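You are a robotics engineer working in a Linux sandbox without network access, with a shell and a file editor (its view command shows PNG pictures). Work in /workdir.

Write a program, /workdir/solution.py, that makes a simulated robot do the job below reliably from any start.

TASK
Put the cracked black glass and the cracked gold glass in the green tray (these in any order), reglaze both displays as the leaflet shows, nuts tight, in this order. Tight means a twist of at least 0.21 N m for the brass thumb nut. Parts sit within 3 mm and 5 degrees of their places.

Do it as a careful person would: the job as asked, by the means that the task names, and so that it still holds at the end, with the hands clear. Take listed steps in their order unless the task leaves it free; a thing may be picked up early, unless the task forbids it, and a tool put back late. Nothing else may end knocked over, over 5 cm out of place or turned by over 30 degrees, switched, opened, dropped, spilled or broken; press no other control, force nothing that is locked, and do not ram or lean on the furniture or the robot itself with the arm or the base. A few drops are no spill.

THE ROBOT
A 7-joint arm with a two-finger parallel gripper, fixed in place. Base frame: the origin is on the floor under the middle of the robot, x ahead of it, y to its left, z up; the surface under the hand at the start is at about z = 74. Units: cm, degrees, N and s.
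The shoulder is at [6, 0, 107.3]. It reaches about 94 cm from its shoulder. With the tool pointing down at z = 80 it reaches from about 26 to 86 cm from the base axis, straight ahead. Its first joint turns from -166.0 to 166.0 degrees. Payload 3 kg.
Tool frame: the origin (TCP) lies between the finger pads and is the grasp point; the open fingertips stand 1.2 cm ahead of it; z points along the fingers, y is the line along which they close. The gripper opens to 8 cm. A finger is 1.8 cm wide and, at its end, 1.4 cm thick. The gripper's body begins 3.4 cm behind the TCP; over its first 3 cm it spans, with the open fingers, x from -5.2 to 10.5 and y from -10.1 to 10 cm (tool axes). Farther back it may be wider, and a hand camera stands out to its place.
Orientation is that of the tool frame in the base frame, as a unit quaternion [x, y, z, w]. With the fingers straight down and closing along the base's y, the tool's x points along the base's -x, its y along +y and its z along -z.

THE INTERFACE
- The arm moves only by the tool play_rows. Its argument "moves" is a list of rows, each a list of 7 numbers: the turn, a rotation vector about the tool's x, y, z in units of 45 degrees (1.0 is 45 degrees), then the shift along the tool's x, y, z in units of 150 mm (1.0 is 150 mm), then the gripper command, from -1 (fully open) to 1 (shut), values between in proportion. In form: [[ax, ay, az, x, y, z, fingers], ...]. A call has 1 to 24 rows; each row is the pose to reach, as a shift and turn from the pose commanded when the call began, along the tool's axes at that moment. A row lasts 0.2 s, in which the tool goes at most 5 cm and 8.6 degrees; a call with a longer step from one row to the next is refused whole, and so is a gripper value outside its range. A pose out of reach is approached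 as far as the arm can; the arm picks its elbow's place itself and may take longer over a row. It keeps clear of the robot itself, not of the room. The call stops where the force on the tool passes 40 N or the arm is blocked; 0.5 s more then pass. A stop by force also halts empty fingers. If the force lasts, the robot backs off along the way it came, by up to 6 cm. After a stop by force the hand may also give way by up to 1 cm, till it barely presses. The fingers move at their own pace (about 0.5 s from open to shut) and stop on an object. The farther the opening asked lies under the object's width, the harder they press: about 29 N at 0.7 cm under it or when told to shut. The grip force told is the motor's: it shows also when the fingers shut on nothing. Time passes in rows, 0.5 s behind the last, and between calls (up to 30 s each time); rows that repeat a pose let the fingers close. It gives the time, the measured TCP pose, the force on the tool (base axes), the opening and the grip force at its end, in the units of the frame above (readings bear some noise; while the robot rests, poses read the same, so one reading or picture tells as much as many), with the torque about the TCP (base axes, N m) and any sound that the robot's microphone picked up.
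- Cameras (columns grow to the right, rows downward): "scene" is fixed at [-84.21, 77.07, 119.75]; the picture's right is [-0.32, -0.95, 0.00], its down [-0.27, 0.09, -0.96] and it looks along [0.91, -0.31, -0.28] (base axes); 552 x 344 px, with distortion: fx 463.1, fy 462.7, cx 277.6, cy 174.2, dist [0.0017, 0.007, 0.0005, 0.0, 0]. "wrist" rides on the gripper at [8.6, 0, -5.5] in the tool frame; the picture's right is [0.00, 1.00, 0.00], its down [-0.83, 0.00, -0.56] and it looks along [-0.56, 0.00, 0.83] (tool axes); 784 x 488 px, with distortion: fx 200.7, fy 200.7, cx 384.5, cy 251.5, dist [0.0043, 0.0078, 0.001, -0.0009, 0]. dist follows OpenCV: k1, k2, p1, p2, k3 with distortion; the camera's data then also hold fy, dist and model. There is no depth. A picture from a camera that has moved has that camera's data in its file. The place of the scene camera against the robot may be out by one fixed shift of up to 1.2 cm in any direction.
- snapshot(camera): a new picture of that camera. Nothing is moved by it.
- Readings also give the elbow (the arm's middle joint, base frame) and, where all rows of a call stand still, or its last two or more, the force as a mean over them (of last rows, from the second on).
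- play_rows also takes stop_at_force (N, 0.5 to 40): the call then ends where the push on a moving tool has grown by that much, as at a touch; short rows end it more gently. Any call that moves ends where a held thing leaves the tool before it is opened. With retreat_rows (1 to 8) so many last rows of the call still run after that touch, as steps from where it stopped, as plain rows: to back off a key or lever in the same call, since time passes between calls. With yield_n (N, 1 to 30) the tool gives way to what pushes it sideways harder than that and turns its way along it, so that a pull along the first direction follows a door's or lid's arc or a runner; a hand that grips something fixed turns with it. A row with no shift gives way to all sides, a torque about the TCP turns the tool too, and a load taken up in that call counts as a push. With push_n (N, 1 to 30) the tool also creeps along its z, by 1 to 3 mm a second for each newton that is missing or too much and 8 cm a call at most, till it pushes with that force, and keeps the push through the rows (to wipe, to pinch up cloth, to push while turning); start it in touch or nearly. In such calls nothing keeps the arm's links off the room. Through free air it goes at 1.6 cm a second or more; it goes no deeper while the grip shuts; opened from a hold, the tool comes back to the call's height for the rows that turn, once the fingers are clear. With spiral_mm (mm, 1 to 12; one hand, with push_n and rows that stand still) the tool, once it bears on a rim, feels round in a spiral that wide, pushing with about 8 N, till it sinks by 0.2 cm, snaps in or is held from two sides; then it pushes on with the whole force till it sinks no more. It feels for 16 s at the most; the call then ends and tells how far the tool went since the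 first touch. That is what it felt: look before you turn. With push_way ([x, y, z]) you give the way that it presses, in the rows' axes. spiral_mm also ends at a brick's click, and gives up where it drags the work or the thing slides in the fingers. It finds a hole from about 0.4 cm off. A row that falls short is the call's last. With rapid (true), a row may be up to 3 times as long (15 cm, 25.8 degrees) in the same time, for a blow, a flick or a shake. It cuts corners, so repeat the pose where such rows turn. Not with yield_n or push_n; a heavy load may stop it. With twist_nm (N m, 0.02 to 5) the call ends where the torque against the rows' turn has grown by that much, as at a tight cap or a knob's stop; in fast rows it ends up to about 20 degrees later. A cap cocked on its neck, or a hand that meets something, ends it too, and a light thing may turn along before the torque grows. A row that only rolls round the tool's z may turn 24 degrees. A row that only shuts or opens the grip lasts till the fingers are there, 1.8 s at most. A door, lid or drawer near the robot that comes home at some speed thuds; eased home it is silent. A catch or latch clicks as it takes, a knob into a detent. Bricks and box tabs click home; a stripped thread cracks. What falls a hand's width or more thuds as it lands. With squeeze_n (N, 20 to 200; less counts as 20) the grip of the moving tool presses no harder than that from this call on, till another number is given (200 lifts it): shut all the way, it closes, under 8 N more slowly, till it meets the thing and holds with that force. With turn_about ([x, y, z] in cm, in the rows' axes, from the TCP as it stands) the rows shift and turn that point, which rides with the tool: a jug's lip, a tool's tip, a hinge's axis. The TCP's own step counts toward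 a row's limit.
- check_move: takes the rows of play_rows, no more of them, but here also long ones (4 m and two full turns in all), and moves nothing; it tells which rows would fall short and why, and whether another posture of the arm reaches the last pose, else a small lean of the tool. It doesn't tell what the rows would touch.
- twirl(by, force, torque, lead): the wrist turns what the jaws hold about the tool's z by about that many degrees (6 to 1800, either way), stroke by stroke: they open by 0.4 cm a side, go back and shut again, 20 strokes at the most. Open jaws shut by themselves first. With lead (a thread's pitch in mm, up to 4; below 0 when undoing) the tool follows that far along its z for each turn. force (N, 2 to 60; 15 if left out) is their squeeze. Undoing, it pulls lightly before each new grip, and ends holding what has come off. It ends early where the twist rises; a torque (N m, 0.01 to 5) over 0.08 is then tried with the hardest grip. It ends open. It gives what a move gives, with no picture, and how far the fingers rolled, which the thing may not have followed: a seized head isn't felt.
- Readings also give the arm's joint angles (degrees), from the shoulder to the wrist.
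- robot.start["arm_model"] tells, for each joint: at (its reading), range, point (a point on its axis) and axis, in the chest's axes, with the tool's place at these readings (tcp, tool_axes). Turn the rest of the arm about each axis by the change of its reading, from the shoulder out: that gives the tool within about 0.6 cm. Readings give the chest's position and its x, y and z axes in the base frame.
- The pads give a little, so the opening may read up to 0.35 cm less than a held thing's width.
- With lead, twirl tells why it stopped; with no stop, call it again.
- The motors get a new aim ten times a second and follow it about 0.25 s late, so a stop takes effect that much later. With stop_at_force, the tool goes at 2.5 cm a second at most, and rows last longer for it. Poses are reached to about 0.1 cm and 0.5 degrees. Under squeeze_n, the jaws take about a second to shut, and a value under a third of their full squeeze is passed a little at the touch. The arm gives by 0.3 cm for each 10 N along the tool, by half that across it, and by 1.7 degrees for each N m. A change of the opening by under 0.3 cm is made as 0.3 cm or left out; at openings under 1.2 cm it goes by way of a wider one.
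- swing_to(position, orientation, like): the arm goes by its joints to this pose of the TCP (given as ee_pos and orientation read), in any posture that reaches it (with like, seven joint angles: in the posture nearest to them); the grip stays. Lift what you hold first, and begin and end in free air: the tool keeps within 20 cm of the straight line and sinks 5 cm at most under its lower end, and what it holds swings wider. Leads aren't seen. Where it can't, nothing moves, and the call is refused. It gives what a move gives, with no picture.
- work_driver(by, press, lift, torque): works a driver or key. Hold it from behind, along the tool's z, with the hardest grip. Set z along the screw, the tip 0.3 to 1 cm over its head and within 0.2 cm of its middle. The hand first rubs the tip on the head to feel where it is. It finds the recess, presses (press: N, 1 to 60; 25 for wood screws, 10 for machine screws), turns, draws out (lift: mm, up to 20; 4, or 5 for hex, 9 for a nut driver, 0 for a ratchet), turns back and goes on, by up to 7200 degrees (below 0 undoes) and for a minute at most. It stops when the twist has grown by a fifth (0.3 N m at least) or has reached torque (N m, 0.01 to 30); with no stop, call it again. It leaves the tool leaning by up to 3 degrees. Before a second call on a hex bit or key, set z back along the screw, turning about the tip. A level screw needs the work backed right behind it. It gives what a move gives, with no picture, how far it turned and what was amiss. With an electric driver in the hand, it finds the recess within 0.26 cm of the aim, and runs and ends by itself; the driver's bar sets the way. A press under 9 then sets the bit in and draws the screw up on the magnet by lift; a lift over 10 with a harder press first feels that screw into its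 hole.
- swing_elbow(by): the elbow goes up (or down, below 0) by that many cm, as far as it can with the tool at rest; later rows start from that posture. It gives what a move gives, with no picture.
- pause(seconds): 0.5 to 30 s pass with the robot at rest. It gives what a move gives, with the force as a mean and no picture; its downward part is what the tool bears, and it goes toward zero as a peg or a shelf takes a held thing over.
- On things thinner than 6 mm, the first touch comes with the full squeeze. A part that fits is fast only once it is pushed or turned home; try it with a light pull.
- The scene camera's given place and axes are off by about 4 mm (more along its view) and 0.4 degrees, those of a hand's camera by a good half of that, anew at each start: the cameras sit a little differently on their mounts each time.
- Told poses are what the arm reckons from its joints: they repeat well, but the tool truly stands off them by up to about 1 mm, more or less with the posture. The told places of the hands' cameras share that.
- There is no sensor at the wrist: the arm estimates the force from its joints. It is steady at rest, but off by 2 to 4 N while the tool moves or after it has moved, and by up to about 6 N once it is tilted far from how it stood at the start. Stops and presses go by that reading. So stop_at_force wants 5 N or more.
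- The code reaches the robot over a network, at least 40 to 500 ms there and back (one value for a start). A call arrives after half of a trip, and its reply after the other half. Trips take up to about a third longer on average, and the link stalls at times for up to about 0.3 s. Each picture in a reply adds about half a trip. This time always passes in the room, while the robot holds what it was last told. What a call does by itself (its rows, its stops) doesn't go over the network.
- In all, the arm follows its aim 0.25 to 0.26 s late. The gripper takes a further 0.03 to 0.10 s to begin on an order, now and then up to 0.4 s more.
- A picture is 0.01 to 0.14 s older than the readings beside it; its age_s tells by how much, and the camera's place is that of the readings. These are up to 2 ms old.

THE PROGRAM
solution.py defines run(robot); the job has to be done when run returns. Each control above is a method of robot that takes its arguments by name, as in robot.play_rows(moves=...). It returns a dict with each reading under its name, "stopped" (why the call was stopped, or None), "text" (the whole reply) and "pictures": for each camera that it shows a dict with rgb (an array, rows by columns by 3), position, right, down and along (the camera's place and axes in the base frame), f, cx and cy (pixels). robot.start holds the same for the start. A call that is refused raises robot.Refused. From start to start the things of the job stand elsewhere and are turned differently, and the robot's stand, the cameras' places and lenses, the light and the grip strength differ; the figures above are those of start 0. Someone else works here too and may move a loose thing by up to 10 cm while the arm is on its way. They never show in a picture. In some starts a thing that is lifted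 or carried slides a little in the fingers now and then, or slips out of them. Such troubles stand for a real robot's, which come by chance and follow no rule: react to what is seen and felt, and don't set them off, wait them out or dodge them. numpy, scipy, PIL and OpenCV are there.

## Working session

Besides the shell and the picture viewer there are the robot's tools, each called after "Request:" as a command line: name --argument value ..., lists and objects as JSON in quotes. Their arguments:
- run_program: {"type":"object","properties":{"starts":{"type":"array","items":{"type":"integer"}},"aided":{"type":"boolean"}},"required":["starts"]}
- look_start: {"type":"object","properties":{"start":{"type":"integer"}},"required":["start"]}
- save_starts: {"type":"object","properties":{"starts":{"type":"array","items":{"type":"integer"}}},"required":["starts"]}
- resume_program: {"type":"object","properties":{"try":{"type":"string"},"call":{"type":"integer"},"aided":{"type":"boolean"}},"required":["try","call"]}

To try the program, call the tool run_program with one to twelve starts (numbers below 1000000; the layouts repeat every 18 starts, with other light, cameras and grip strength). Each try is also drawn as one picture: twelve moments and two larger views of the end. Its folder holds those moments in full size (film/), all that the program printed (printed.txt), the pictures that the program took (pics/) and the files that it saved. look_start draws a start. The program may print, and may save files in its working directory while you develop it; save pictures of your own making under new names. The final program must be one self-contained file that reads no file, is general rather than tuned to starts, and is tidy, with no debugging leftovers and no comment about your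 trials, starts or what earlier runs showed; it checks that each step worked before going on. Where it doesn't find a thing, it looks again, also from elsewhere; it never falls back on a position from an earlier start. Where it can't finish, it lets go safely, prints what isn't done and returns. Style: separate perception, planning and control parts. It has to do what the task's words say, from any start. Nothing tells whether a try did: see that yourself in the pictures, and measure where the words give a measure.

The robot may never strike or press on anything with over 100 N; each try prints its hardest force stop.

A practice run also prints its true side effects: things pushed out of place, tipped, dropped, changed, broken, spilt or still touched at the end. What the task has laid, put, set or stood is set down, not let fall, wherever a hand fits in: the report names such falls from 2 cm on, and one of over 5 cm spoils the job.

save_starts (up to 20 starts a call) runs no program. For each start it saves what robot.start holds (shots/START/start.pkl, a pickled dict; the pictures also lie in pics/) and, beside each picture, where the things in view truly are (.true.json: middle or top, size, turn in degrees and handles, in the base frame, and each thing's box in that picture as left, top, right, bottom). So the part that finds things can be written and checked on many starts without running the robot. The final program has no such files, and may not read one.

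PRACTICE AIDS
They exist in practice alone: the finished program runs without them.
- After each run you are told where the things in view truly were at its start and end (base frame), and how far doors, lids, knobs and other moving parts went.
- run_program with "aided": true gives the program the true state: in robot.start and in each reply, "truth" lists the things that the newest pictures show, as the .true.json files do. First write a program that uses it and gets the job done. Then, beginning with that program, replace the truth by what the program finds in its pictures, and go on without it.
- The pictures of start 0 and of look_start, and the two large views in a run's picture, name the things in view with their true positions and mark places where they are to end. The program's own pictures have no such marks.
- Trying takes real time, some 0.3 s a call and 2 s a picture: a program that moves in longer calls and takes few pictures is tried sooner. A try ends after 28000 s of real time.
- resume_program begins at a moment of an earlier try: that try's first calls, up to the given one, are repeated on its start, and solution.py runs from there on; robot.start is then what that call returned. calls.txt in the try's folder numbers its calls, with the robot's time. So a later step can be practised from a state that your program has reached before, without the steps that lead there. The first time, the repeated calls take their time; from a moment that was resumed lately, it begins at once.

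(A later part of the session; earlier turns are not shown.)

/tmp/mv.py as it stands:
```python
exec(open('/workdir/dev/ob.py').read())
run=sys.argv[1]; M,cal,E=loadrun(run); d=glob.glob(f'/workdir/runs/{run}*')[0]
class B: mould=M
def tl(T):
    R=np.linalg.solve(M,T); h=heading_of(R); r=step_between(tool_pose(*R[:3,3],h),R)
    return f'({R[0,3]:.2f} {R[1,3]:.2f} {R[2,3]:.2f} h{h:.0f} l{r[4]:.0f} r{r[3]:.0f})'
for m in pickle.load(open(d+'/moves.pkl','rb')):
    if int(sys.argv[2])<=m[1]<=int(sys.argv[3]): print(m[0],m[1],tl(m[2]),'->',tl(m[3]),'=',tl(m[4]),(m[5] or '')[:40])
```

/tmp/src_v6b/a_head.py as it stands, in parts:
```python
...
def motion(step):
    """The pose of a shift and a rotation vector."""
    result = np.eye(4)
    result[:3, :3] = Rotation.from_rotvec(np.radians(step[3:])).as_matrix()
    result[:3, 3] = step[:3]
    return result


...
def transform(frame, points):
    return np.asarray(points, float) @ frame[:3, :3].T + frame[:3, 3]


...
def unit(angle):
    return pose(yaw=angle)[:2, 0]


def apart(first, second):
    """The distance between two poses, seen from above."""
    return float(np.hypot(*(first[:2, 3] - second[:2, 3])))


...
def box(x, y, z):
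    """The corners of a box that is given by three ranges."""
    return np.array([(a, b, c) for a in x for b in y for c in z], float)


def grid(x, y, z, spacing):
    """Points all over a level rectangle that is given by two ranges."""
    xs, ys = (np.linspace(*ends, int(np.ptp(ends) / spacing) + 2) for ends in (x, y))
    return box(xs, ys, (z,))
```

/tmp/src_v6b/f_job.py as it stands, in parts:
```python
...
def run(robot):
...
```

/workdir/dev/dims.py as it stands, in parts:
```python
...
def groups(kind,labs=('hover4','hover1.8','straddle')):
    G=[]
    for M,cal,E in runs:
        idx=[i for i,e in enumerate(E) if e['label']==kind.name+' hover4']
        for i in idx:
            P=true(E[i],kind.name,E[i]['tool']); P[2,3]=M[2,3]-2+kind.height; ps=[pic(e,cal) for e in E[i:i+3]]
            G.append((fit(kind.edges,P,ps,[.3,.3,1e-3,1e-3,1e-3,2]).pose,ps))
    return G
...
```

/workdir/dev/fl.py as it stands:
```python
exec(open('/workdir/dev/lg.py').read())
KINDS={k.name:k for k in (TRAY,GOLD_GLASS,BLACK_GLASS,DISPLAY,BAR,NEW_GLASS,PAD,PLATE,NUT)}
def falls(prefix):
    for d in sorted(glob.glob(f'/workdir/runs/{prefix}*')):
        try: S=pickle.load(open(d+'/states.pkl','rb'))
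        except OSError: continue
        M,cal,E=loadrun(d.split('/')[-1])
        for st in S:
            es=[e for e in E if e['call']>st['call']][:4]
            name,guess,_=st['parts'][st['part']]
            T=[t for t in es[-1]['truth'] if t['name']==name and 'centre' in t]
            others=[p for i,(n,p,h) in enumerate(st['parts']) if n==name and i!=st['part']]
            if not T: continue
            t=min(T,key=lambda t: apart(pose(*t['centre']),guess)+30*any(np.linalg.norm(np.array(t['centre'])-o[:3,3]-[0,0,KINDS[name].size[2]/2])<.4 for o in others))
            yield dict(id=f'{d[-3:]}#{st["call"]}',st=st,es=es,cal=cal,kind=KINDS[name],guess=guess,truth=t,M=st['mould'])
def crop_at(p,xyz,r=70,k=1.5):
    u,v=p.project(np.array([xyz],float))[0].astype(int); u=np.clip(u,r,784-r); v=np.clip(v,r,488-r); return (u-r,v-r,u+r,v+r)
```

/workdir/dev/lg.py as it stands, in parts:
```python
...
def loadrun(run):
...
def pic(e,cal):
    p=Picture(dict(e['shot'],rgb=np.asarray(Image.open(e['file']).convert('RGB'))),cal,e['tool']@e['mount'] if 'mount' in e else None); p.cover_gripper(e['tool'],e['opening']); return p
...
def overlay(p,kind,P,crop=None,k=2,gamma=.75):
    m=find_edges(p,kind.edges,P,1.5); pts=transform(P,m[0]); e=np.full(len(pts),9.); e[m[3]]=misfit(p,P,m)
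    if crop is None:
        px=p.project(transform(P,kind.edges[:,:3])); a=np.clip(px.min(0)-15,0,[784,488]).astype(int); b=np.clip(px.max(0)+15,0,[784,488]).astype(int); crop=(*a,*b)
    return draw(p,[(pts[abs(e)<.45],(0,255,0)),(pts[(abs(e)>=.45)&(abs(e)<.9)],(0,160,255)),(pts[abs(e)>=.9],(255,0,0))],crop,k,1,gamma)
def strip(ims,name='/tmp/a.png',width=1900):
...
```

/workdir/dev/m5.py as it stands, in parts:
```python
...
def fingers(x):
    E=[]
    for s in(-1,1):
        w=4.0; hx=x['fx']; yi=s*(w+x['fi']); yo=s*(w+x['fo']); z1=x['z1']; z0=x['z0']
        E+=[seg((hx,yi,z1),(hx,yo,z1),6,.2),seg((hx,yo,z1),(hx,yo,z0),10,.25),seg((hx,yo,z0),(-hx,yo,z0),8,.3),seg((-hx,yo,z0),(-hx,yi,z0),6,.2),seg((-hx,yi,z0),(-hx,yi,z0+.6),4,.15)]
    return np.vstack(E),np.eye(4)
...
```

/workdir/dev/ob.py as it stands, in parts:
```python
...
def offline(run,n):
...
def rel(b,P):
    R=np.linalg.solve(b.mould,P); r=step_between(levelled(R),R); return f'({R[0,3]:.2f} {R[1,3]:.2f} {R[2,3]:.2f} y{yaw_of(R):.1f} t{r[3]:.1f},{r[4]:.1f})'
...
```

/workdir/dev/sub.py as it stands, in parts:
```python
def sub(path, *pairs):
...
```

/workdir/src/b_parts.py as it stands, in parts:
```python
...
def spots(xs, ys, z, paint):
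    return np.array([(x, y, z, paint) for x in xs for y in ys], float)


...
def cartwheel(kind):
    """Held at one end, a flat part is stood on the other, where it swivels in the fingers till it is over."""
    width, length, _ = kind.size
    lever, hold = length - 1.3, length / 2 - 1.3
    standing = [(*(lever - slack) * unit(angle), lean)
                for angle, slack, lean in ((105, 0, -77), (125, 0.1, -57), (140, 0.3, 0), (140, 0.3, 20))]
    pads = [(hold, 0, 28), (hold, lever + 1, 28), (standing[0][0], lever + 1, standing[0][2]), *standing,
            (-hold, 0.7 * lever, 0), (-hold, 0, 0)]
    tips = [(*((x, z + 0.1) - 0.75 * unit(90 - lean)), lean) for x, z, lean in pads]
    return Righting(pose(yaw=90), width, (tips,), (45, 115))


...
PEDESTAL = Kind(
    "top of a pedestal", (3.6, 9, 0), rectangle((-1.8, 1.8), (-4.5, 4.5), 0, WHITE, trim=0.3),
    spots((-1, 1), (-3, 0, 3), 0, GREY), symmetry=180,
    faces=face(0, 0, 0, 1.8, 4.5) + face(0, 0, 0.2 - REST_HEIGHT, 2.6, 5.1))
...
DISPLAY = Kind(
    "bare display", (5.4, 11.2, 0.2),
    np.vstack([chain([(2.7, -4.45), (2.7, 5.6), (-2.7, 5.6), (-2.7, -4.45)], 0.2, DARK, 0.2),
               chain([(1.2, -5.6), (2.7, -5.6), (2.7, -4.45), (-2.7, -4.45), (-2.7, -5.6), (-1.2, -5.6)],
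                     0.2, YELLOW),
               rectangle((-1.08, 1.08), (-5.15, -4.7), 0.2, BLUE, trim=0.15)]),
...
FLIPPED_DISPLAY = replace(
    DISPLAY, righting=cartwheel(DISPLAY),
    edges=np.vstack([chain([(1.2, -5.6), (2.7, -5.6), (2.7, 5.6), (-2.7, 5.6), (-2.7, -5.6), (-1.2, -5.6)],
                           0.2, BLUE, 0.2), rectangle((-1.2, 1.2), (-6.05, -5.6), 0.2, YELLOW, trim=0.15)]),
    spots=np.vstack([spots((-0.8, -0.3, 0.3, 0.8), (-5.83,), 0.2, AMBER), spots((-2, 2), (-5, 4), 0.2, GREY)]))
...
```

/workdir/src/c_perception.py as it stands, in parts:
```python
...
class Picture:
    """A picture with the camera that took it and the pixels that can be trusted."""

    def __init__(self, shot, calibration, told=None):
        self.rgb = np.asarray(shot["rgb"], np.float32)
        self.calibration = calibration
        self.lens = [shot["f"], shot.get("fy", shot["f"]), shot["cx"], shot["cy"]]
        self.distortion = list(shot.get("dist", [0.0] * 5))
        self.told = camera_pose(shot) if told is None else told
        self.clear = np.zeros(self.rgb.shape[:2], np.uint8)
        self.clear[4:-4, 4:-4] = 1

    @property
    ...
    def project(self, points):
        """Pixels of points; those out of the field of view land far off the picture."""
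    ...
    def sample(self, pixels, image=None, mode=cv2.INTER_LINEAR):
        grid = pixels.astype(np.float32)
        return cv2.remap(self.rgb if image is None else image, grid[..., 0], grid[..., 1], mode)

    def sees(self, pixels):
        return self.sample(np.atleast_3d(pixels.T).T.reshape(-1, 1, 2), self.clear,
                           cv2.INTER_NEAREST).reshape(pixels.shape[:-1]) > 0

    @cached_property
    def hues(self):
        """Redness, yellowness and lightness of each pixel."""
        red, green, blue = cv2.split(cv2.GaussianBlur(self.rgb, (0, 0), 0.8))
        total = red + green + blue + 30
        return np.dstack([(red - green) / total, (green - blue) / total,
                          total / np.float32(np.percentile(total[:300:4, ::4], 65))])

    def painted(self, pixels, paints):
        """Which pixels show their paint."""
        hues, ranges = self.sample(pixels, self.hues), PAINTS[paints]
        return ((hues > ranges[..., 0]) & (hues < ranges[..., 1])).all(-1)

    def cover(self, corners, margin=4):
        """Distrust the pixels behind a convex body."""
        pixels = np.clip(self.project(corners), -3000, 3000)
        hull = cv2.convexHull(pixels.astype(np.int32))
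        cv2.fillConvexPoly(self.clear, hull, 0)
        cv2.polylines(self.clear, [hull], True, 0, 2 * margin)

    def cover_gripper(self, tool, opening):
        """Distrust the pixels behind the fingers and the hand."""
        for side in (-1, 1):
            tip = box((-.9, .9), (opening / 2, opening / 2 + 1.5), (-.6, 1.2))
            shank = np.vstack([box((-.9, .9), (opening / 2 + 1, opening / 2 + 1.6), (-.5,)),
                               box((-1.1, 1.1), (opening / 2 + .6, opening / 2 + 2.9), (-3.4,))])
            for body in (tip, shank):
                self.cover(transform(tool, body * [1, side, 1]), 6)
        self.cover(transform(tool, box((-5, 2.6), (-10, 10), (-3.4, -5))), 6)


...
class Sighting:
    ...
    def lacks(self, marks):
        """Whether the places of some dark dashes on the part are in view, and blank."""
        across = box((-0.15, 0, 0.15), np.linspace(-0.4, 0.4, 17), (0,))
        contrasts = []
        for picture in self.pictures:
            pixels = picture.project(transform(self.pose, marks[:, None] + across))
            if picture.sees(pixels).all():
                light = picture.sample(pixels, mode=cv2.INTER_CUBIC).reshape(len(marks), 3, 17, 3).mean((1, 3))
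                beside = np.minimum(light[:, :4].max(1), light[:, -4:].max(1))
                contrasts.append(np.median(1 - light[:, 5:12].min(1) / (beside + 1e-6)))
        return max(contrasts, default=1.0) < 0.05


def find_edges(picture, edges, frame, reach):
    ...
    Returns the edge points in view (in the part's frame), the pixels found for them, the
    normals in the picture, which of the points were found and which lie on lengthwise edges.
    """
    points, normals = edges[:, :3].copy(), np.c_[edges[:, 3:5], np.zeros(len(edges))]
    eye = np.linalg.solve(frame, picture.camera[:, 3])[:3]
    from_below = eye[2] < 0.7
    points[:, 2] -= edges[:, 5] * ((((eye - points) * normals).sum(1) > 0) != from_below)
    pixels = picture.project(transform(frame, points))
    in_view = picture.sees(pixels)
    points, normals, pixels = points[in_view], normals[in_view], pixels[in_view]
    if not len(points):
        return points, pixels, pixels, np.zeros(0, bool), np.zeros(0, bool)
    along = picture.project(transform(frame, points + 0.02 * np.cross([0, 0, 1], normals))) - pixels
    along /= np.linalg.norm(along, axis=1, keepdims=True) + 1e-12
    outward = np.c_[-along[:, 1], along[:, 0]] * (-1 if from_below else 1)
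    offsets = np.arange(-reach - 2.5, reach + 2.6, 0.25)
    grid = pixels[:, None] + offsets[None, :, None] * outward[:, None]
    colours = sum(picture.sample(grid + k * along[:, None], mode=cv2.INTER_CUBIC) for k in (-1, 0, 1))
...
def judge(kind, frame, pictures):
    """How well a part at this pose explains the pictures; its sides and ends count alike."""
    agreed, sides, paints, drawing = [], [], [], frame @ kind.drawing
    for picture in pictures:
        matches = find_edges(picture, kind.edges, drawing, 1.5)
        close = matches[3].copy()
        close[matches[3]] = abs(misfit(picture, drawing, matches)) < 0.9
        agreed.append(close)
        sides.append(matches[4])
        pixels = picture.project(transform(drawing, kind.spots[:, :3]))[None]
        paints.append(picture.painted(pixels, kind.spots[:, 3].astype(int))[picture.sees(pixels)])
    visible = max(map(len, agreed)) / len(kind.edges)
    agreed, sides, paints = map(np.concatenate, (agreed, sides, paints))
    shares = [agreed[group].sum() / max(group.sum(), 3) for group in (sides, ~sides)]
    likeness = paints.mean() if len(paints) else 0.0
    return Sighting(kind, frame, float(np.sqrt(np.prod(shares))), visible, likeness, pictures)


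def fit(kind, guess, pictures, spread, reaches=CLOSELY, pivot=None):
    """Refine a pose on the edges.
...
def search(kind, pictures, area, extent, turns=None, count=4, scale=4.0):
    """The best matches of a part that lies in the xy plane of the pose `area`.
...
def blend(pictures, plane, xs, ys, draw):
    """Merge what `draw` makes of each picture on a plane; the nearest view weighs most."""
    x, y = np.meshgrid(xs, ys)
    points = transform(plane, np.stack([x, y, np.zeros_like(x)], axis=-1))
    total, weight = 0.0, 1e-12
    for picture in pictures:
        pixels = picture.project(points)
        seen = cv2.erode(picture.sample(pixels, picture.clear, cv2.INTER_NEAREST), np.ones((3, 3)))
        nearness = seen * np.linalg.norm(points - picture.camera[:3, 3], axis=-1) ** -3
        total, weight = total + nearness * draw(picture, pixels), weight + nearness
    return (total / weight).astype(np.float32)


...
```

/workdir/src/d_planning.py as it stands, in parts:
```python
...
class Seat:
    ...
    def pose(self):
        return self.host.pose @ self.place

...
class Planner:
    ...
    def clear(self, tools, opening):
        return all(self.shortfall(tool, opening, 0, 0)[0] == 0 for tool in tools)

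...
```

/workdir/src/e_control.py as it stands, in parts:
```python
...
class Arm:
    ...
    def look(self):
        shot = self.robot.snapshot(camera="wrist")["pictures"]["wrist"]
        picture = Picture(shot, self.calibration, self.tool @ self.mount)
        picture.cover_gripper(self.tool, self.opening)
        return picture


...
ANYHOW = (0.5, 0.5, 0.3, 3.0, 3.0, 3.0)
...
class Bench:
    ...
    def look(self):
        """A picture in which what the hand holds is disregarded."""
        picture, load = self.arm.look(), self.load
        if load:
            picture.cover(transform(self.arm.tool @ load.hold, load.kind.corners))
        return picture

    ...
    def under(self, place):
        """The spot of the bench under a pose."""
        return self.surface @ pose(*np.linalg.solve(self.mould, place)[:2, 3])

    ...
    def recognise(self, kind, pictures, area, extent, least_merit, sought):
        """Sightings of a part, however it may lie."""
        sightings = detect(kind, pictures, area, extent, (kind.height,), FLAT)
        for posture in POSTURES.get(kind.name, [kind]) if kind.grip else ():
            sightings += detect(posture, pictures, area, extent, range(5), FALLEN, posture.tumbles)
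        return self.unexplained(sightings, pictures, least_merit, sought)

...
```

```bash
cd /workdir && python3 /tmp/mv.py 061 76 85; cat > /tmp/t6.py <<'EOF'
exec(open('/workdir/dev/ob.py').read())
M,cal,E=loadrun('048_start510'); es=[e for e in E if e['call']>182]; ps=[pic(e,cal) for e in es]
P=pose(13.8,52.3,74.3,130); P=pose(13.8,52.3,74.3,130)
class B: mould=M
ims=[]
for turn in (0,180):
    s=fit(FLIPPED_DISPLAY,P@pose(yaw=turn),ps[:2],ANYHOW); print(turn,rel(B,s.pose),s.support,s.likeness,s.visible)
    if turn==0 or s.merit>best.merit: best=s
for p in ps[:4]: ims.append(overlay(p,FLIPPED_DISPLAY,best.pose,k=3))
for p in ps[:4]:
    px=p.project(transform(best.pose,FLIPPED_DISPLAY.spots[:,:3]))[None]; print(p.sample(px,p.hues)[0].round(2).tolist())
for h in (0,1):
  print([(round(sc,2),rel(B,pl)) for sc,pl in search(FLIPPED_DISPLAY,ps[:2],pose(13.8,52.3,74+h,-45),(15,15),count=3)])
strip(ims)
EOF
python3 /tmp/t6.py
```

```text
settle 76 (-25.30 -12.13 1.34 h-162 l28 r-0) -> (-25.29 -12.16 1.34 h-162 l28 r0) = (-25.33 -12.18 1.36 h-162 l28 r0) 
settle 77 (-25.33 -12.18 1.36 h-162 l28 r0) -> (-25.29 -12.16 1.34 h-162 l28 r0) = (-25.30 -12.15 1.33 h-162 l28 r0) 
settle 78 (-25.30 -12.15 1.33 h-162 l28 r0) -> (-25.29 -12.16 1.34 h-162 l28 r0) = (-25.30 -12.15 1.33 h-162 l28 r0) 
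lower 79 (-25.30 -12.15 1.33 h-162 l28 r0) -> (-25.29 -12.16 1.04 h-162 l28 r0) = (-25.32 -12.17 1.04 h-162 l28 r0) 
turn_over 83 (-25.32 -12.17 1.04 h-162 l28 r0) -> (-15.93 -9.15 1.90 h-162 l0 r-0) = (-13.23 -8.38 7.82 h-162 l18 r0) stopped in row 13: the held thing left t
turn_over 85 (-13.21 -8.37 7.82 h-162 l18 r0) -> (-13.21 -8.37 14.82 h-162 l0 r0) = (-13.19 -8.38 14.78 h-162 l-0 r-0) 
0 (-21.26 -9.75 -1.54 y173.2 t1.4,2.9) 0.4783674875032363 0.5 1.0
180 (-21.18 -9.74 -1.32 y-6.1 t-3.9,-2.0) 0.5750509758284668 0.9375 1.0
[[0.15000000596046448, 0.14000000059604645, 0.8100000023841858], [0.1599999964237213, 0.1599999964237213, 0.7699999809265137], [0.17000000178813934, 0.17000000178813934, 0.7599999904632568], [0.18000000715255737, 0.18000000715255737, 0.7400000095367432], [0.0, 0.009999999776482582, 1.1200000047683716], [0.0, 0.009999999776482582, 1.1399999856948853], [0.0, 0.009999999776482582, 1.0199999809265137], [0.0, 0.009999999776482582, 0.8899999856948853]]
[[0.029999999329447746, 0.03999999910593033, 1.2100000381469727], [0.15000000596046448, 0.14000000059604645, 0.9200000166893005], [0.14000000059604645, 0.14000000059604645, 0.9200000166893005], [0.12999999523162842, 0.14000000059604645, 0.9100000262260437], [0.0, 0.009999999776482582, 0.9399999976158142], [0.009999999776482582, 0.009999999776482582, 1.350000023841858], [0.0, -0.0, 1.440000057220459], [0.0, 0.009999999776482582, 1.309999942779541]]
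[[0.029999999329447746, 0.05000000074505806, 1.2699999809265137], [0.029999999329447746, 0.05000000074505806, 1.2999999523162842], [0.03999999910593033, 0.05999999865889549, 1.309999942779541], [0.03999999910593033, 0.05999999865889549, 1.2599999904632568], [0.009999999776482582, 0.03999999910593033, 0.5099999904632568], [0.009999999776482582, 0.009999999776482582, 1.0800000429153442], [0.009999999776482582, 0.029999999329447746, 1.5399999618530273], [-0.0, 0.009999999776482582, 1.2200000286102295]]
[[0.0, 0.0, 0.0], [0.0, 0.0, 0.0], [0.0, 0.0, 0.0], [0.0, 0.0, 0.0], [0.019999999552965164, 0.029999999329447746, 0.4399999976158142], [0.0, 0.009999999776482582, 1.2200000286102295], [0.0, 0.009999999776482582, 1.0], [0.0, 0.009999999776482582, 1.409999966621399]]
[(0.42, '(-21.13 -9.74 -2.04 y-5.7 t0.0,0.0)'), (0.13, '(-6.38 -13.48 -2.04 y179.2 t0.0,-0.0)'), (0.12, '(-8.89 -2.48 -2.04 y20.4 t0.0,0.0)')]
[(0.41, '(-21.13 -9.74 -1.04 y-5.7 t0.0,0.0)'), (0.14, '(-9.14 -2.73 -1.04 y20.4 t0.0,0.0)'), (0.11, '(-16.88 -10.99 -1.04 y-5.7 t0.0,0.0)')]
```

View /tmp/a.png

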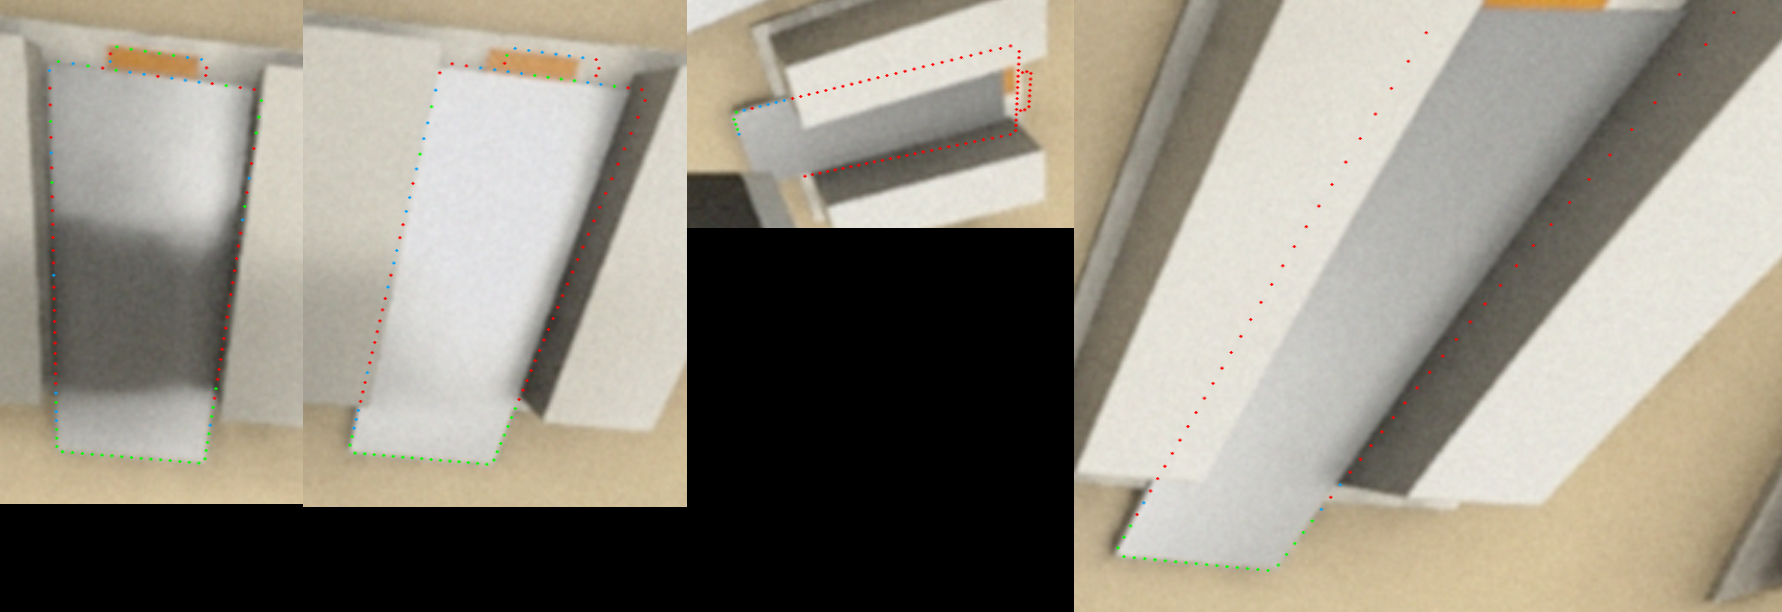

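```bash
cd /workdir && cp -r src /tmp/src_v7a && cat > /tmp/e.py <<'EOF'
exec(open('/workdir/dev/sub.py').read())
sub('src/b_parts.py',
(('''    """Held at one end, a flat''',"    tips = [(*"),'''    """Held at one end, a flat part is stood on the other and drawn down, so that it swivels in the fingers."""
    width, length, _ = kind.size
    lever, hold = length - 1.3, length / 2 - 1.3
    standing = [(*((foot, 0) + lever * unit(angle)), lean)
                for foot, angle, lean in ((1.4, 105, -77), (0.8, 122, -57), (0, 140, -22), (-0.9, 158, 10))]
    pads = [(hold, 0, 28), (hold, lever + 1, 28), (standing[0][0], lever + 1, standing[0][2]), *standing,
            (-hold - 3, 6, 0), (-hold, 4, 0), (-hold, 0, 0)]
'''))
sub('src/c_perception.py',
('''    """A picture with the camera that took it and the pixels that can be trusted."""
''','''    """A picture with the camera that took it and, for each pixel, the height under which nothing shows."""
    BLIND = 1000.0
'''),
("""        self.clear = np.zeros(self.rgb.shape[:2], np.uint8)
        self.clear[4:-4, 4:-4] = 1
""","""        self.veil = np.full(self.rgb.shape[:2], self.BLIND, np.float32)
        self.veil[4:-4, 4:-4] = 0
"""),
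(("        return cv2.remap(self.rgb if","    @cached_property"),'''        return cv2.remap(self.rgb if image is None else image, grid[..., 0], grid[..., 1], mode,
                         borderMode=cv2.BORDER_REPLICATE)

    def sees(self, pixels, points):
        """Which of some points show at their pixels."""
        veil = self.sample(np.array(pixels, ndmin=3), self.veil, cv2.INTER_NEAREST)
        return points[..., 2] > veil.reshape(points.shape[:-1])

'''),
(("    def cover(self, corners, margin=4):","    def cover_gripper"),'''    def cover(self, corners, margin=4, height=BLIND):
        """Distrust the pixels behind a convex body, for all that lies under a height."""
        hull = cv2.convexHull(np.clip(self.project(corners), -3000, 3000).astype(np.int32))
        veil = np.zeros_like(self.veil)
        cv2.fillConvexPoly(veil, hull, height)
        cv2.polylines(veil, [hull], True, height, 2 * margin)
        np.maximum(self.veil, veil, out=self.veil)

'''),
("""            pixels = picture.project(transform(self.pose, marks[:, None] + across))
            if picture.sees(pixels).all():
""","""            points = transform(self.pose, marks[:, None] + across)
            pixels = picture.project(points)
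            if picture.sees(pixels, points).all():
"""),
("    in_view = picture.sees(pixels)\n","    in_view = picture.sees(pixels, transform(frame, points))\n"),
("""        pixels = picture.project(transform(drawing, kind.spots[:, :3]))[None]
        paints.append(picture.painted(pixels, kind.spots[:, 3].astype(int))[picture.sees(pixels)])
""","""        points = transform(drawing, kind.spots[None, :, :3])
        pixels = picture.project(points)
        paints.append(picture.painted(pixels, kind.spots[:, 3].astype(int))[picture.sees(pixels, points)])
"""),
("cv2.erode(picture.sample(pixels, picture.clear, cv2.INTER_NEAREST), np.ones((3, 3)))","cv2.erode(picture.sees(pixels, points).astype(np.uint8), np.ones((3, 3)))"))
sub('src/e_control.py',
('''        """A picture in which what the hand holds is disregarded."""
        picture, load = self.arm.look(), self.load
''','''        """A picture in which what the hand holds, and what the pedestals hide, is disregarded."""
        picture, load = self.arm.look(), self.load
        for top in self.pedestals:
            picture.cover(transform(top, PEDESTAL.corners), 1, top[2, 3] - 1.2)
'''))
EOF
python3 /tmp/e.py; grep -n "\.clear\b\|\.sees(" src/*.py dev/lg.py dev/fl.py dev/trace.py | cut -c1-140; cat dev/fl.py | head -30; cat > /tmp/t6.py <<'EOF'
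exec(open('/workdir/dev/ob.py').read())
b,part,seat=offline('048_start510',3)
M,cal,E=loadrun('062'); es=E[1:]
def bl(e):
    b.arm.look=lambda: pic(e,cal); return b.look()
P=M@pose(-21.2,-9.75,-1.7,-5.5)
print([e['call'] for e in es[:9]])
for sl in (slice(0,2),slice(2,5),slice(5,8)):
  for f in (lambda e:pic(e,cal),bl):
    ps=[f(e) for e in es[sl]]
    s=fit(FLIPPED_DISPLAY,P,ps,ANYHOW); print(sl,rel(b,s.pose),f'{s.support:.2f} {s.likeness:.2f} {s.visible:.2f}',[(x.kind is DISPLAY,rel(b,x.pose),round(x.merit,2)) for x in b.recognise(DISPLAY,ps,b.under(P),(15,15) if sl.start==0 else (4,4),.3,part)[:3]])
EOF
python3 /tmp/t6.py
```

```text
src/c_perception.py:116:            if picture.sees(pixels, points).all():
src/c_perception.py:134:    in_view = picture.sees(pixels, transform(frame, points))
src/c_perception.py:172:        paints.append(picture.painted(pixels, kind.spots[:, 3].astype(int))[picture.sees(pixels, points)])
src/c_perception.py:308:        seen = cv2.erode(picture.sees(pixels, points).astype(np.uint8), np.ones((3, 3)))
src/d_planning.py:296:                if cost < least and self.clear(tools, 0):
src/d_planning.py:335:                 + sum(self.shortfall(tool, opening, 0, 0)[1] for tool in tools) if self.clear(tools, opening)
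src/e_control.py:452:            part.misses.clear()
src/e_control.py:501:            part.misses.clear()
exec(open('/workdir/dev/lg.py').read())
KINDS={k.name:k for k in (TRAY,GOLD_GLASS,BLACK_GLASS,DISPLAY,BAR,NEW_GLASS,PAD,PLATE,NUT)}
def falls(prefix):
    for d in sorted(glob.glob(f'/workdir/runs/{prefix}*')):
        try: S=pickle.load(open(d+'/states.pkl','rb'))
        except OSError: continue
        M,cal,E=loadrun(d.split('/')[-1])
        for st in S:
            es=[e for e in E if e['call']>st['call']][:4]
            name,guess,_=st['parts'][st['part']]
            T=[t for t in es[-1]['truth'] if t['name']==name and 'centre' in t]
            others=[p for i,(n,p,h) in enumerate(st['parts']) if n==name and i!=st['part']]
            if not T: continue
            t=min(T,key=lambda t: apart(pose(*t['centre']),guess)+30*any(np.linalg.norm(np.array(t['centre'])-o[:3,3]-[0,0,KINDS[name].size[2]/2])<.4 for o in others))
            yield dict(id=f'{d[-3:]}#{st["call"]}',st=st,es=es,cal=cal,kind=KINDS[name],guess=guess,truth=t,M=st['mould'])
def crop_at(p,xyz,r=70,k=1.5):
    u,v=p.project(np.array([xyz],float))[0].astype(int); u=np.clip(u,r,784-r); v=np.clip(v,r,488-r); return (u-r,v-r,u+r,v+r)
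[5, 7, 9, 11, 13, 15, 17, 19, 21]
slice(0, 2, None) (-21.35 -9.71 -1.67 y-5.7 t-0.8,-4.2) 0.54 0.88 1.00 [(False, '(-21.35 -9.73 -1.72 y-4.8 t-0.0,-8.3)', np.float64(0.56)), (False, '(-5.69 -2.50 1.92 y2.3 t3.5,2.7)', np.float64(0.48)), (False, '(-6.04 5.03 1.28 y89.0 t-1.1,10.5)', np.float64(0.4))]
slice(0, 2, None) (-21.10 -9.80 -1.71 y-5.7 t2.1,0.1) 0.60 1.00 0.73 [(False, '(-21.11 -9.81 -1.72 y-5.8 t2.5,-0.2)', np.float64(0.6)), (False, '(-5.69 -2.50 1.92 y2.3 t3.5,2.7)', np.float64(0.48)), (False, '(-6.04 5.03 1.28 y89.0 t-1.1,10.5)', np.float64(0.4))]
slice(2, 5, None) (-21.10 -9.77 -1.74 y-5.2 t1.2,0.3) 0.45 0.87 1.00 [(False, '(-21.10 -9.77 -1.74 y-5.2 t1.2,0.1)', np.float64(0.41)), (True, '(-21.10 -9.57 0.28 y174.8 t-0.6,1.1)', np.float64(0.37)), (True, '(-21.08 -9.59 0.40 y174.8 t-0.0,0.0)', np.float64(0.31))]
slice(2, 5, None) (-21.10 -9.77 -1.74 y-5.2 t1.2,0.3) 0.54 0.90 1.00 [(False, '(-21.10 -9.77 -1.74 y-5.2 t1.3,0.6)', np.float64(0.52)), (True, '(-21.10 -9.57 0.28 y174.8 t-0.6,1.1)', np.float64(0.37)), (True, '(-21.08 -9.59 0.40 y174.8 t-0.0,0.0)', np.float64(0.31))]
slice(5, 8, None) (-21.09 -9.71 -1.71 y-5.1 t0.7,-1.1) 0.45 1.00 1.00 [(False, '(-21.08 -9.71 -1.70 y-5.1 t0.7,-1.2)', np.float64(0.46)), (True, '(-22.00 -10.47 -0.67 y-7.1 t2.7,4.3)', np.float64(0.38)), (True, '(-20.98 -10.46 0.45 y-4.9 t0.0,-0.1)', np.float64(0.35))]
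slice(5, 8, None) (-21.09 -9.72 -1.71 y-5.2 t0.8,-1.1) 0.61 1.00 0.69 [(False, '(-21.09 -9.72 -1.71 y-5.2 t0.8,-1.2)', np.float64(0.61)), (True, '(-22.05 -10.49 -0.71 y-7.5 t3.2,4.6)', np.float64(0.42)), (True, '(-20.98 -10.46 0.45 y-4.9 t0.0,-0.1)', np.float64(0.35))]
```

```bash
cd /workdir && cat > /tmp/t7.py <<'EOF'
exec(open('/workdir/dev/ob.py').read())
import re
for d in sorted(glob.glob('/workdir/runs/0[34]*/trace.txt')):
    T=open(d).read(); run=d.split('/')[-2]
    if run[:3] not in ('030','031','047','048'): continue
    ms=list(re.finditer(r'LOOK_FOR bare display #(\d+)\n +found \((\S+) (\S+) (\S+) y(\S+) t(\S+),(\S+)\)(.*)',T))
    if not ms: continue
    M,cal,E=loadrun(run); b=offline(run,2)[0]; b.parts=[p for p in b.parts if p.kind is not DISPLAY]
    def bl(e):
        b.arm.look=lambda: pic(e,cal); return b.look()
    for m in ms[-2:] if run[:3] in ('030','048') else ms[:1]:
        n=int(m[1]); x,y,z,yaw,a,c=map(float,m.groups()[1:7]); P=M@pose(x,y,z,yaw)@motion([0,0,0,a,c,0])
        es=[e for e in E if e['call']>n][:2]; ps=[bl(e) for e in es]
        R=b.recognise(DISPLAY,ps,b.under(P),(15,15),.3,None)
        print(run,n,rel(b,P)[:20],' | '.join(f'{"U" if s.kind is DISPLAY else "F"} d{apart(s.pose,P):.1f} m{s.merit:.2f} l{s.likeness:.2f}' for s in R if apart(s.pose,P)<1 or s.kind is not DISPLAY),flush=True)
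EOF
timeout 570 python3 /tmp/t7.py
```

```text
030_start200 73 (-19.97 -11.54 0.45  U d0.0 m0.98 l1.00 | U d0.0 m0.97 l1.00 | F d0.4 m0.56 l0.75 | F d18.2 m0.53 l0.80 | F d9.1 m0.40 l0.88
030_start201 78 (-21.01 -13.52 0.65  U d0.0 m0.95 l1.00 | U d0.1 m0.89 l1.00 | F d0.0 m0.62 l0.75 | F d19.0 m0.59 l0.75
030_start201 116 (-20.86 -13.51 0.47  U d0.0 m0.84 l0.75 | U d0.0 m0.84 l0.75 | F d19.8 m0.58 l0.80 | F d1.0 m0.56 l0.75 | F d9.3 m0.46 l0.38
030_start202 74 (-20.36 -10.60 0.51  U d0.0 m0.82 l0.69 | U d0.0 m0.82 l0.69 | F d17.5 m0.52 l0.80 | F d9.4 m0.48 l0.50 | F d0.4 m0.41 l0.56 | F d15.0 m0.35 l0.50
030_start203 208 (4.15 0.02 0.56 y-0. U d0.0 m0.86 l0.75 | U d0.0 m0.85 l0.75 | F d8.2 m0.47 l0.75 | F d11.6 m0.33 l0.50
030_start203 260 (-13.86 -2.35 -1.09  U d0.1 m0.90 l0.94 | F d9.3 m0.52 l0.81 | F d1.0 m0.43 l0.94 | F d11.8 m0.33 l0.50
030_start204 153 (4.16 0.02 0.50 y-0. U d0.0 m0.78 l0.62 | U d0.0 m0.78 l0.62 | F d8.2 m0.47 l0.75
030_start204 205 (-20.95 -7.97 -1.71  U d0.0 m0.78 l0.73 | F d5.5 m0.70 l1.00 | F d17.1 m0.48 l0.75 | U d0.1 m0.36 l0.62 | F d0.4 m0.33 l0.44
030_start205 74 (-19.21 -7.48 0.49 y U d0.0 m0.83 l0.75 | U d0.0 m0.83 l0.75 | F d9.4 m0.51 l0.50 | F d15.6 m0.44 l0.75 | F d0.4 m0.43 l0.56
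030_start206 370 (-4.21 -3.25 0.53 y0 U d0.0 m0.62 l1.00 | F d9.9 m0.31 l1.00 | F d1.7 m0.30 l0.75
030_start206 394 (-4.22 -0.04 0.54 y0 U d0.0 m0.98 l1.00 | U d0.0 m0.98 l1.00 | F d8.6 m0.36 l1.00
030_start207 165 (-10.81 -7.03 0.03 y U d0.0 m0.82 l0.75 | U d0.1 m0.49 l0.75 | F d7.8 m0.48 l0.81 | F d15.1 m0.44 l0.75
030_start207 219 (-6.46 -4.13 0.99 y- U d0.0 m0.82 l0.69 | U d0.0 m0.62 l0.69 | F d5.6 m0.38 l0.88
030_start208 152 (-11.35 -8.24 0.00 y U d0.0 m0.76 l0.62 | F d15.3 m0.49 l0.88 | F d0.0 m0.48 l0.75 | U d0.2 m0.41 l0.62
030_start208 206 (-4.32 0.03 0.63 y1. U d0.0 m0.82 l0.69 | U d0.0 m0.78 l0.69 | F d5.1 m0.32 l0.75
030_start209 157 (-13.52 -2.16 0.28 y U d0.0 m0.82 l0.69 | U d0.0 m0.61 l0.69 | F d8.9 m0.51 l0.81 | F d12.3 m0.45 l0.69 | F d19.0 m0.42 l0.40 | F d0.4 m0.42 l0.56 | F d14.9 m0.38 l0.88 | F d13.9 m0.31 l0.40
030_start209 178 (-13.01 -2.10 0.18 y U d0.0 m0.97 l1.00 | F d13.4 m0.51 l0.80 | U d0.1 m0.51 l0.94 | F d6.2 m0.50 l0.88 | F d16.7 m0.41 l0.53
031_start300 84 (-21.89 -9.48 0.52 y U d0.0 m0.80 l0.75 | U d0.0 m0.78 l0.75 | F d0.0 m0.56 l0.75 | F d9.2 m0.53 l0.75 | F d17.0 m0.46 l0.80
031_start301 127 (-18.66 -9.47 0.45 y U d0.0 m0.83 l0.75 | U d0.0 m0.83 l0.75 | F d15.7 m0.55 l0.75 | F d9.2 m0.50 l0.75 | F d0.4 m0.41 l0.50
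031_start302 88 (-17.81 -9.07 0.53 y U d0.0 m0.83 l0.75 | U d0.0 m0.82 l0.75 | F d14.6 m0.54 l0.75 | F d9.2 m0.52 l0.75 | F d0.3 m0.43 l0.50
031_start303 84 (-21.27 -11.38 0.47  U d0.0 m0.85 l0.75 | U d0.0 m0.85 l0.75 | F d0.0 m0.64 l0.75 | F d9.3 m0.61 l0.75 | F d19.1 m0.52 l0.75 | F d5.3 m0.31 l0.69
031_start304 84 (-18.56 -11.72 0.48  U d0.0 m0.82 l0.75 | U d0.0 m0.81 l0.75 | F d16.8 m0.59 l0.86 | F d1.0 m0.47 l0.75 | F d9.3 m0.40 l0.50
031_start305 84 (-20.47 -10.75 0.44  U d0.0 m0.83 l0.75 | U d0.0 m0.83 l0.75 | F d17.8 m0.56 l0.80 | F d0.4 m0.45 l0.50 | F d9.3 m0.40 l0.50 | F d15.1 m0.31 l0.50
031_start306 84 (-19.29 -11.45 0.51  U d0.0 m0.84 l0.75 | U d0.0 m0.84 l0.75 | F d17.2 m0.56 l0.86 | F d1.1 m0.50 l0.75 | F d9.1 m0.46 l0.50 | F d14.0 m0.32 l0.69
031_start307 84 (-21.94 -11.81 0.46  U d0.0 m0.88 l0.81 | U d0.0 m0.88 l0.81 | F d0.0 m0.60 l0.75 | F d9.3 m0.48 l0.75 | F d19.2 m0.47 l0.80
031_start308 84 (-19.99 -11.56 0.46  U d0.0 m0.99 l1.00 | U d0.0 m0.98 l1.00 | F d17.7 m0.62 l0.80 | F d0.4 m0.53 l0.75 | F d9.4 m0.46 l0.75
031_start309 84 (-20.93 -13.54 0.48  U d0.0 m0.89 l0.81 | U d0.0 m0.88 l0.81 | F d19.7 m0.64 l0.80 | F d15.3 m0.43 l0.86 | F d9.3 m0.42 l0.69 | F d0.9 m0.41 l0.62 | F d16.4 m0.37 l0.62
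031_start310 84 (-20.30 -10.57 0.50  U d0.0 m0.84 l0.75 | U d0.0 m0.84 l0.75 | F d17.7 m0.55 l0.75 | F d0.9 m0.44 l0.56 | F d9.3 m0.43 l0.75
031_start311 91 (-18.89 -12.95 0.45  U d0.0 m0.85 l0.75 | U d0.0 m0.85 l0.75 | F d17.8 m0.61 l0.86 | F d1.0 m0.54 l0.75 | F d9.3 m0.48 l0.50
047_start400 80 (-20.37 -10.56 0.51  U d0.0 m0.84 l0.81 | U d0.0 m0.84 l0.81 | F d17.8 m0.46 l0.75 | F d1.1 m0.40 l0.75 | F d9.3 m0.36 l0.50
047_start403 83 (-19.26 -7.45 0.49 y U d0.0 m0.86 l0.88 | U d0.0 m0.86 l0.88 | F d15.5 m0.47 l0.75 | F d1.1 m0.45 l0.75 | F d9.3 m0.40 l0.75
047_start406 91 (-21.77 -14.11 0.43  U d0.0 m0.87 l0.88 | U d0.0 m0.86 l0.88 | F d20.5 m0.63 l0.86 | F d0.0 m0.57 l0.75 | F d9.3 m0.46 l0.75
047_start407 134 (-25.81 -3.01 0.50 y U d0.0 m0.91 l0.88 | U d0.0 m0.90 l0.88 | F d0.4 m0.49 l0.75
047_start408 81 (-21.85 -9.41 0.46 y U d0.0 m0.90 l1.00 | U d0.0 m0.89 l1.00 | F d1.2 m0.47 l0.75 | F d9.3 m0.47 l0.75 | F d18.6 m0.42 l0.75
047_start409 81 (-18.63 -9.40 0.48 y U d0.0 m0.93 l1.00 | U d0.0 m0.91 l1.00 | F d0.4 m0.49 l0.75 | F d15.9 m0.46 l0.75 | F d9.3 m0.42 l0.75
047_start410 83 (-17.87 -9.03 0.40 y U d0.1 m0.89 l0.94 | U d0.0 m0.88 l0.94 | F d0.4 m0.45 l0.75 | F d15.8 m0.45 l0.75 | F d9.3 m0.42 l0.75
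048_start500 109 (-18.23 -9.13 0.46 y U d0.1 m0.95 l1.00 | U d0.0 m0.94 l1.00 | F d0.4 m0.46 l0.75 | F d16.1 m0.43 l0.75 | F d8.9 m0.43 l0.75
048_start500 135 (-17.12 -8.76 0.41 y U d0.0 m0.77 l0.69 | U d0.0 m0.77 l0.69 | F d14.1 m0.56 l0.81 | F d9.9 m0.51 l0.75 | F d1.0 m0.49 l0.75
048_start501 132 (-21.42 -11.35 0.47  U d0.0 m0.86 l0.75 | U d0.0 m0.86 l0.75 | F d19.1 m0.58 l0.80 | F d1.1 m0.49 l0.75 | F d9.1 m0.40 l0.50 | F d14.6 m0.31 l0.81
048_start502 144 (-27.69 -10.89 0.49  U d0.0 m0.77 l0.62 | U d0.0 m0.76 l0.62 | F d1.0 m0.43 l0.69
048_start503 82 (-20.51 -10.70 0.42  U d0.1 m0.93 l1.00 | U d0.0 m0.92 l1.00 | F d18.0 m0.52 l0.75 | F d0.4 m0.45 l0.75 | F d9.2 m0.39 l0.75
048_start503 110 (-20.08 -10.73 0.43  U d0.0 m0.86 l0.75 | U d0.0 m0.86 l0.75 | F d17.5 m0.62 l0.80 | F d0.9 m0.51 l0.75 | F d9.7 m0.39 l0.56 | F d14.6 m0.35 l0.75
048_start504 165 (-22.03 -3.98 -1.78  U d0.1 m0.80 l0.60 | F d0.1 m0.61 l0.53 | F d8.8 m0.58 l1.00
048_start505 101 (-22.54 -12.04 0.46  U d0.0 m0.93 l1.00 | U d0.0 m0.93 l1.00 | F d8.1 m0.51 l0.75 | F d0.5 m0.41 l0.88 | F d16.9 m0.31 l0.69
048_start506 112 (0.14 -1.91 0.77 y1. F d4.8 m0.51 l0.88 | F d10.8 m0.35 l0.50
048_start507 175 (-20.63 -17.38 0.48  U d0.0 m0.96 l1.00 | U d0.0 m0.95 l1.00 | F d21.9 m0.66 l0.86 | F d11.8 m0.54 l0.86 | F d1.2 m0.45 l0.75 | F d10.3 m0.39 l0.50
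048_start508 145 (-20.74 -10.62 0.51  U d0.0 m0.95 l1.00 | U d0.0 m0.94 l1.00 | F d0.4 m0.47 l0.75 | F d9.0 m0.44 l0.75 | F d18.3 m0.44 l0.75
048_start508 197 (-29.24 -10.05 0.49  U d0.0 m0.78 l0.62 | U d0.0 m0.77 l0.62 | F d1.0 m0.45 l0.69
048_start509 140 (-28.15 -11.93 0.54  U d0.0 m0.79 l0.62 | U d0.0 m0.79 l0.62 | F d1.0 m0.50 l0.75
048_start510 112 (-11.23 -7.51 -0.02  U d0.0 m0.68 l0.75 | F d16.5 m0.65 l1.00 | F d8.5 m0.51 l0.81 | F d16.2 m0.44 l0.75 | U d0.1 m0.41 l0.75
048_start510 128 (-11.26 -8.44 0.01 y U d0.0 m0.72 l0.75 | F d9.3 m0.54 l0.81 | F d14.7 m0.45 l0.88 | U d0.1 m0.43 l0.75 | F d14.9 m0.42 l0.75
048_start511 420 (-14.20 -2.03 -1.99  U d0.1 m0.75 l0.75 | F d13.2 m0.66 l1.00 | F d9.6 m0.44 l0.75 | F d0.0 m0.40 l0.62 | F d13.7 m0.35 l0.81 | U d0.6 m0.31 l0.50
048_start511 434 (-14.20 -2.05 -1.98  U d0.0 m0.72 l0.75 | F d9.5 m0.45 l0.75 | F d0.1 m0.41 l0.62 | F d13.6 m0.36 l0.81
```

```bash
cd /workdir && cat > /tmp/t8.py <<'EOF'
exec(open('/workdir/dev/ob.py').read())
H=[];Bn=[]
for run in [f'047_start{n}' for n in range(400,412)]+[f'048_start{n}' for n in range(500,512)]:
    M,cal,E=loadrun(run)
    e,f=[(e,f) for e in E for f in e['fits'] if f[0]=='bare display' and f[3]>.7][0]; p=pic(e,cal)
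    h=p.sample(p.project(transform(f[2],box((-1.8,1.8),(-5.05,),(0.2,))))[None],p.hues)[0].mean(0); H.append(h)
    p=pic(E[11],cal); Bn.append(np.median(p.sample(p.project(transform(M,box(np.linspace(-5,5,5),(-14,-13),(-2,))))[None],p.hues)[0],0))
print(np.array(H).T.round(2)); print(np.array(Bn).T.round(2))
EOF
python3 /tmp/t8.py
```

```text
[[0.12 0.1  0.11 0.14 0.12 0.18 0.18 0.11 0.15 0.12 0.12 0.13 0.14 0.14 0.12 0.13 0.1  0.12 0.13 0.15 0.13 0.13 0.13 0.13]
 [0.13 0.12 0.13 0.13 0.14 0.2  0.16 0.15 0.16 0.14 0.12 0.12 0.15 0.14 0.12 0.15 0.14 0.14 0.16 0.17 0.14 0.15 0.16 0.14]
 [1.14 1.09 1.21 1.26 1.   0.83 1.06 1.12 1.25 1.18 1.21 1.02 1.11 0.95 1.35 1.12 1.19 1.11 1.12 1.09 1.19 1.11 1.06 1.29]]
[[ 0.03  0.04  0.04  0.05  0.02  0.04  0.06  0.05  0.06  0.04  0.05  0.04  0.05  0.03  0.    0.01  0.03  0.02  0.02  0.03  0.05  0.05  0.04  0.04]
 [ 0.04  0.06  0.06  0.06  0.06  0.08  0.08  0.08  0.08  0.06  0.07  0.06  0.09  0.06 -0.01  0.01  0.08  0.06  0.06  0.06  0.07  0.08  0.08  0.07]
 [ 1.08  1.43  1.31  0.9   1.12  1.2   1.36  1.26  0.94  1.49  1.44  1.22  1.48  1.21  0.66  0.68  1.22  1.45  1.04  1.09  1.02  1.42  1.31  0.97]]
```

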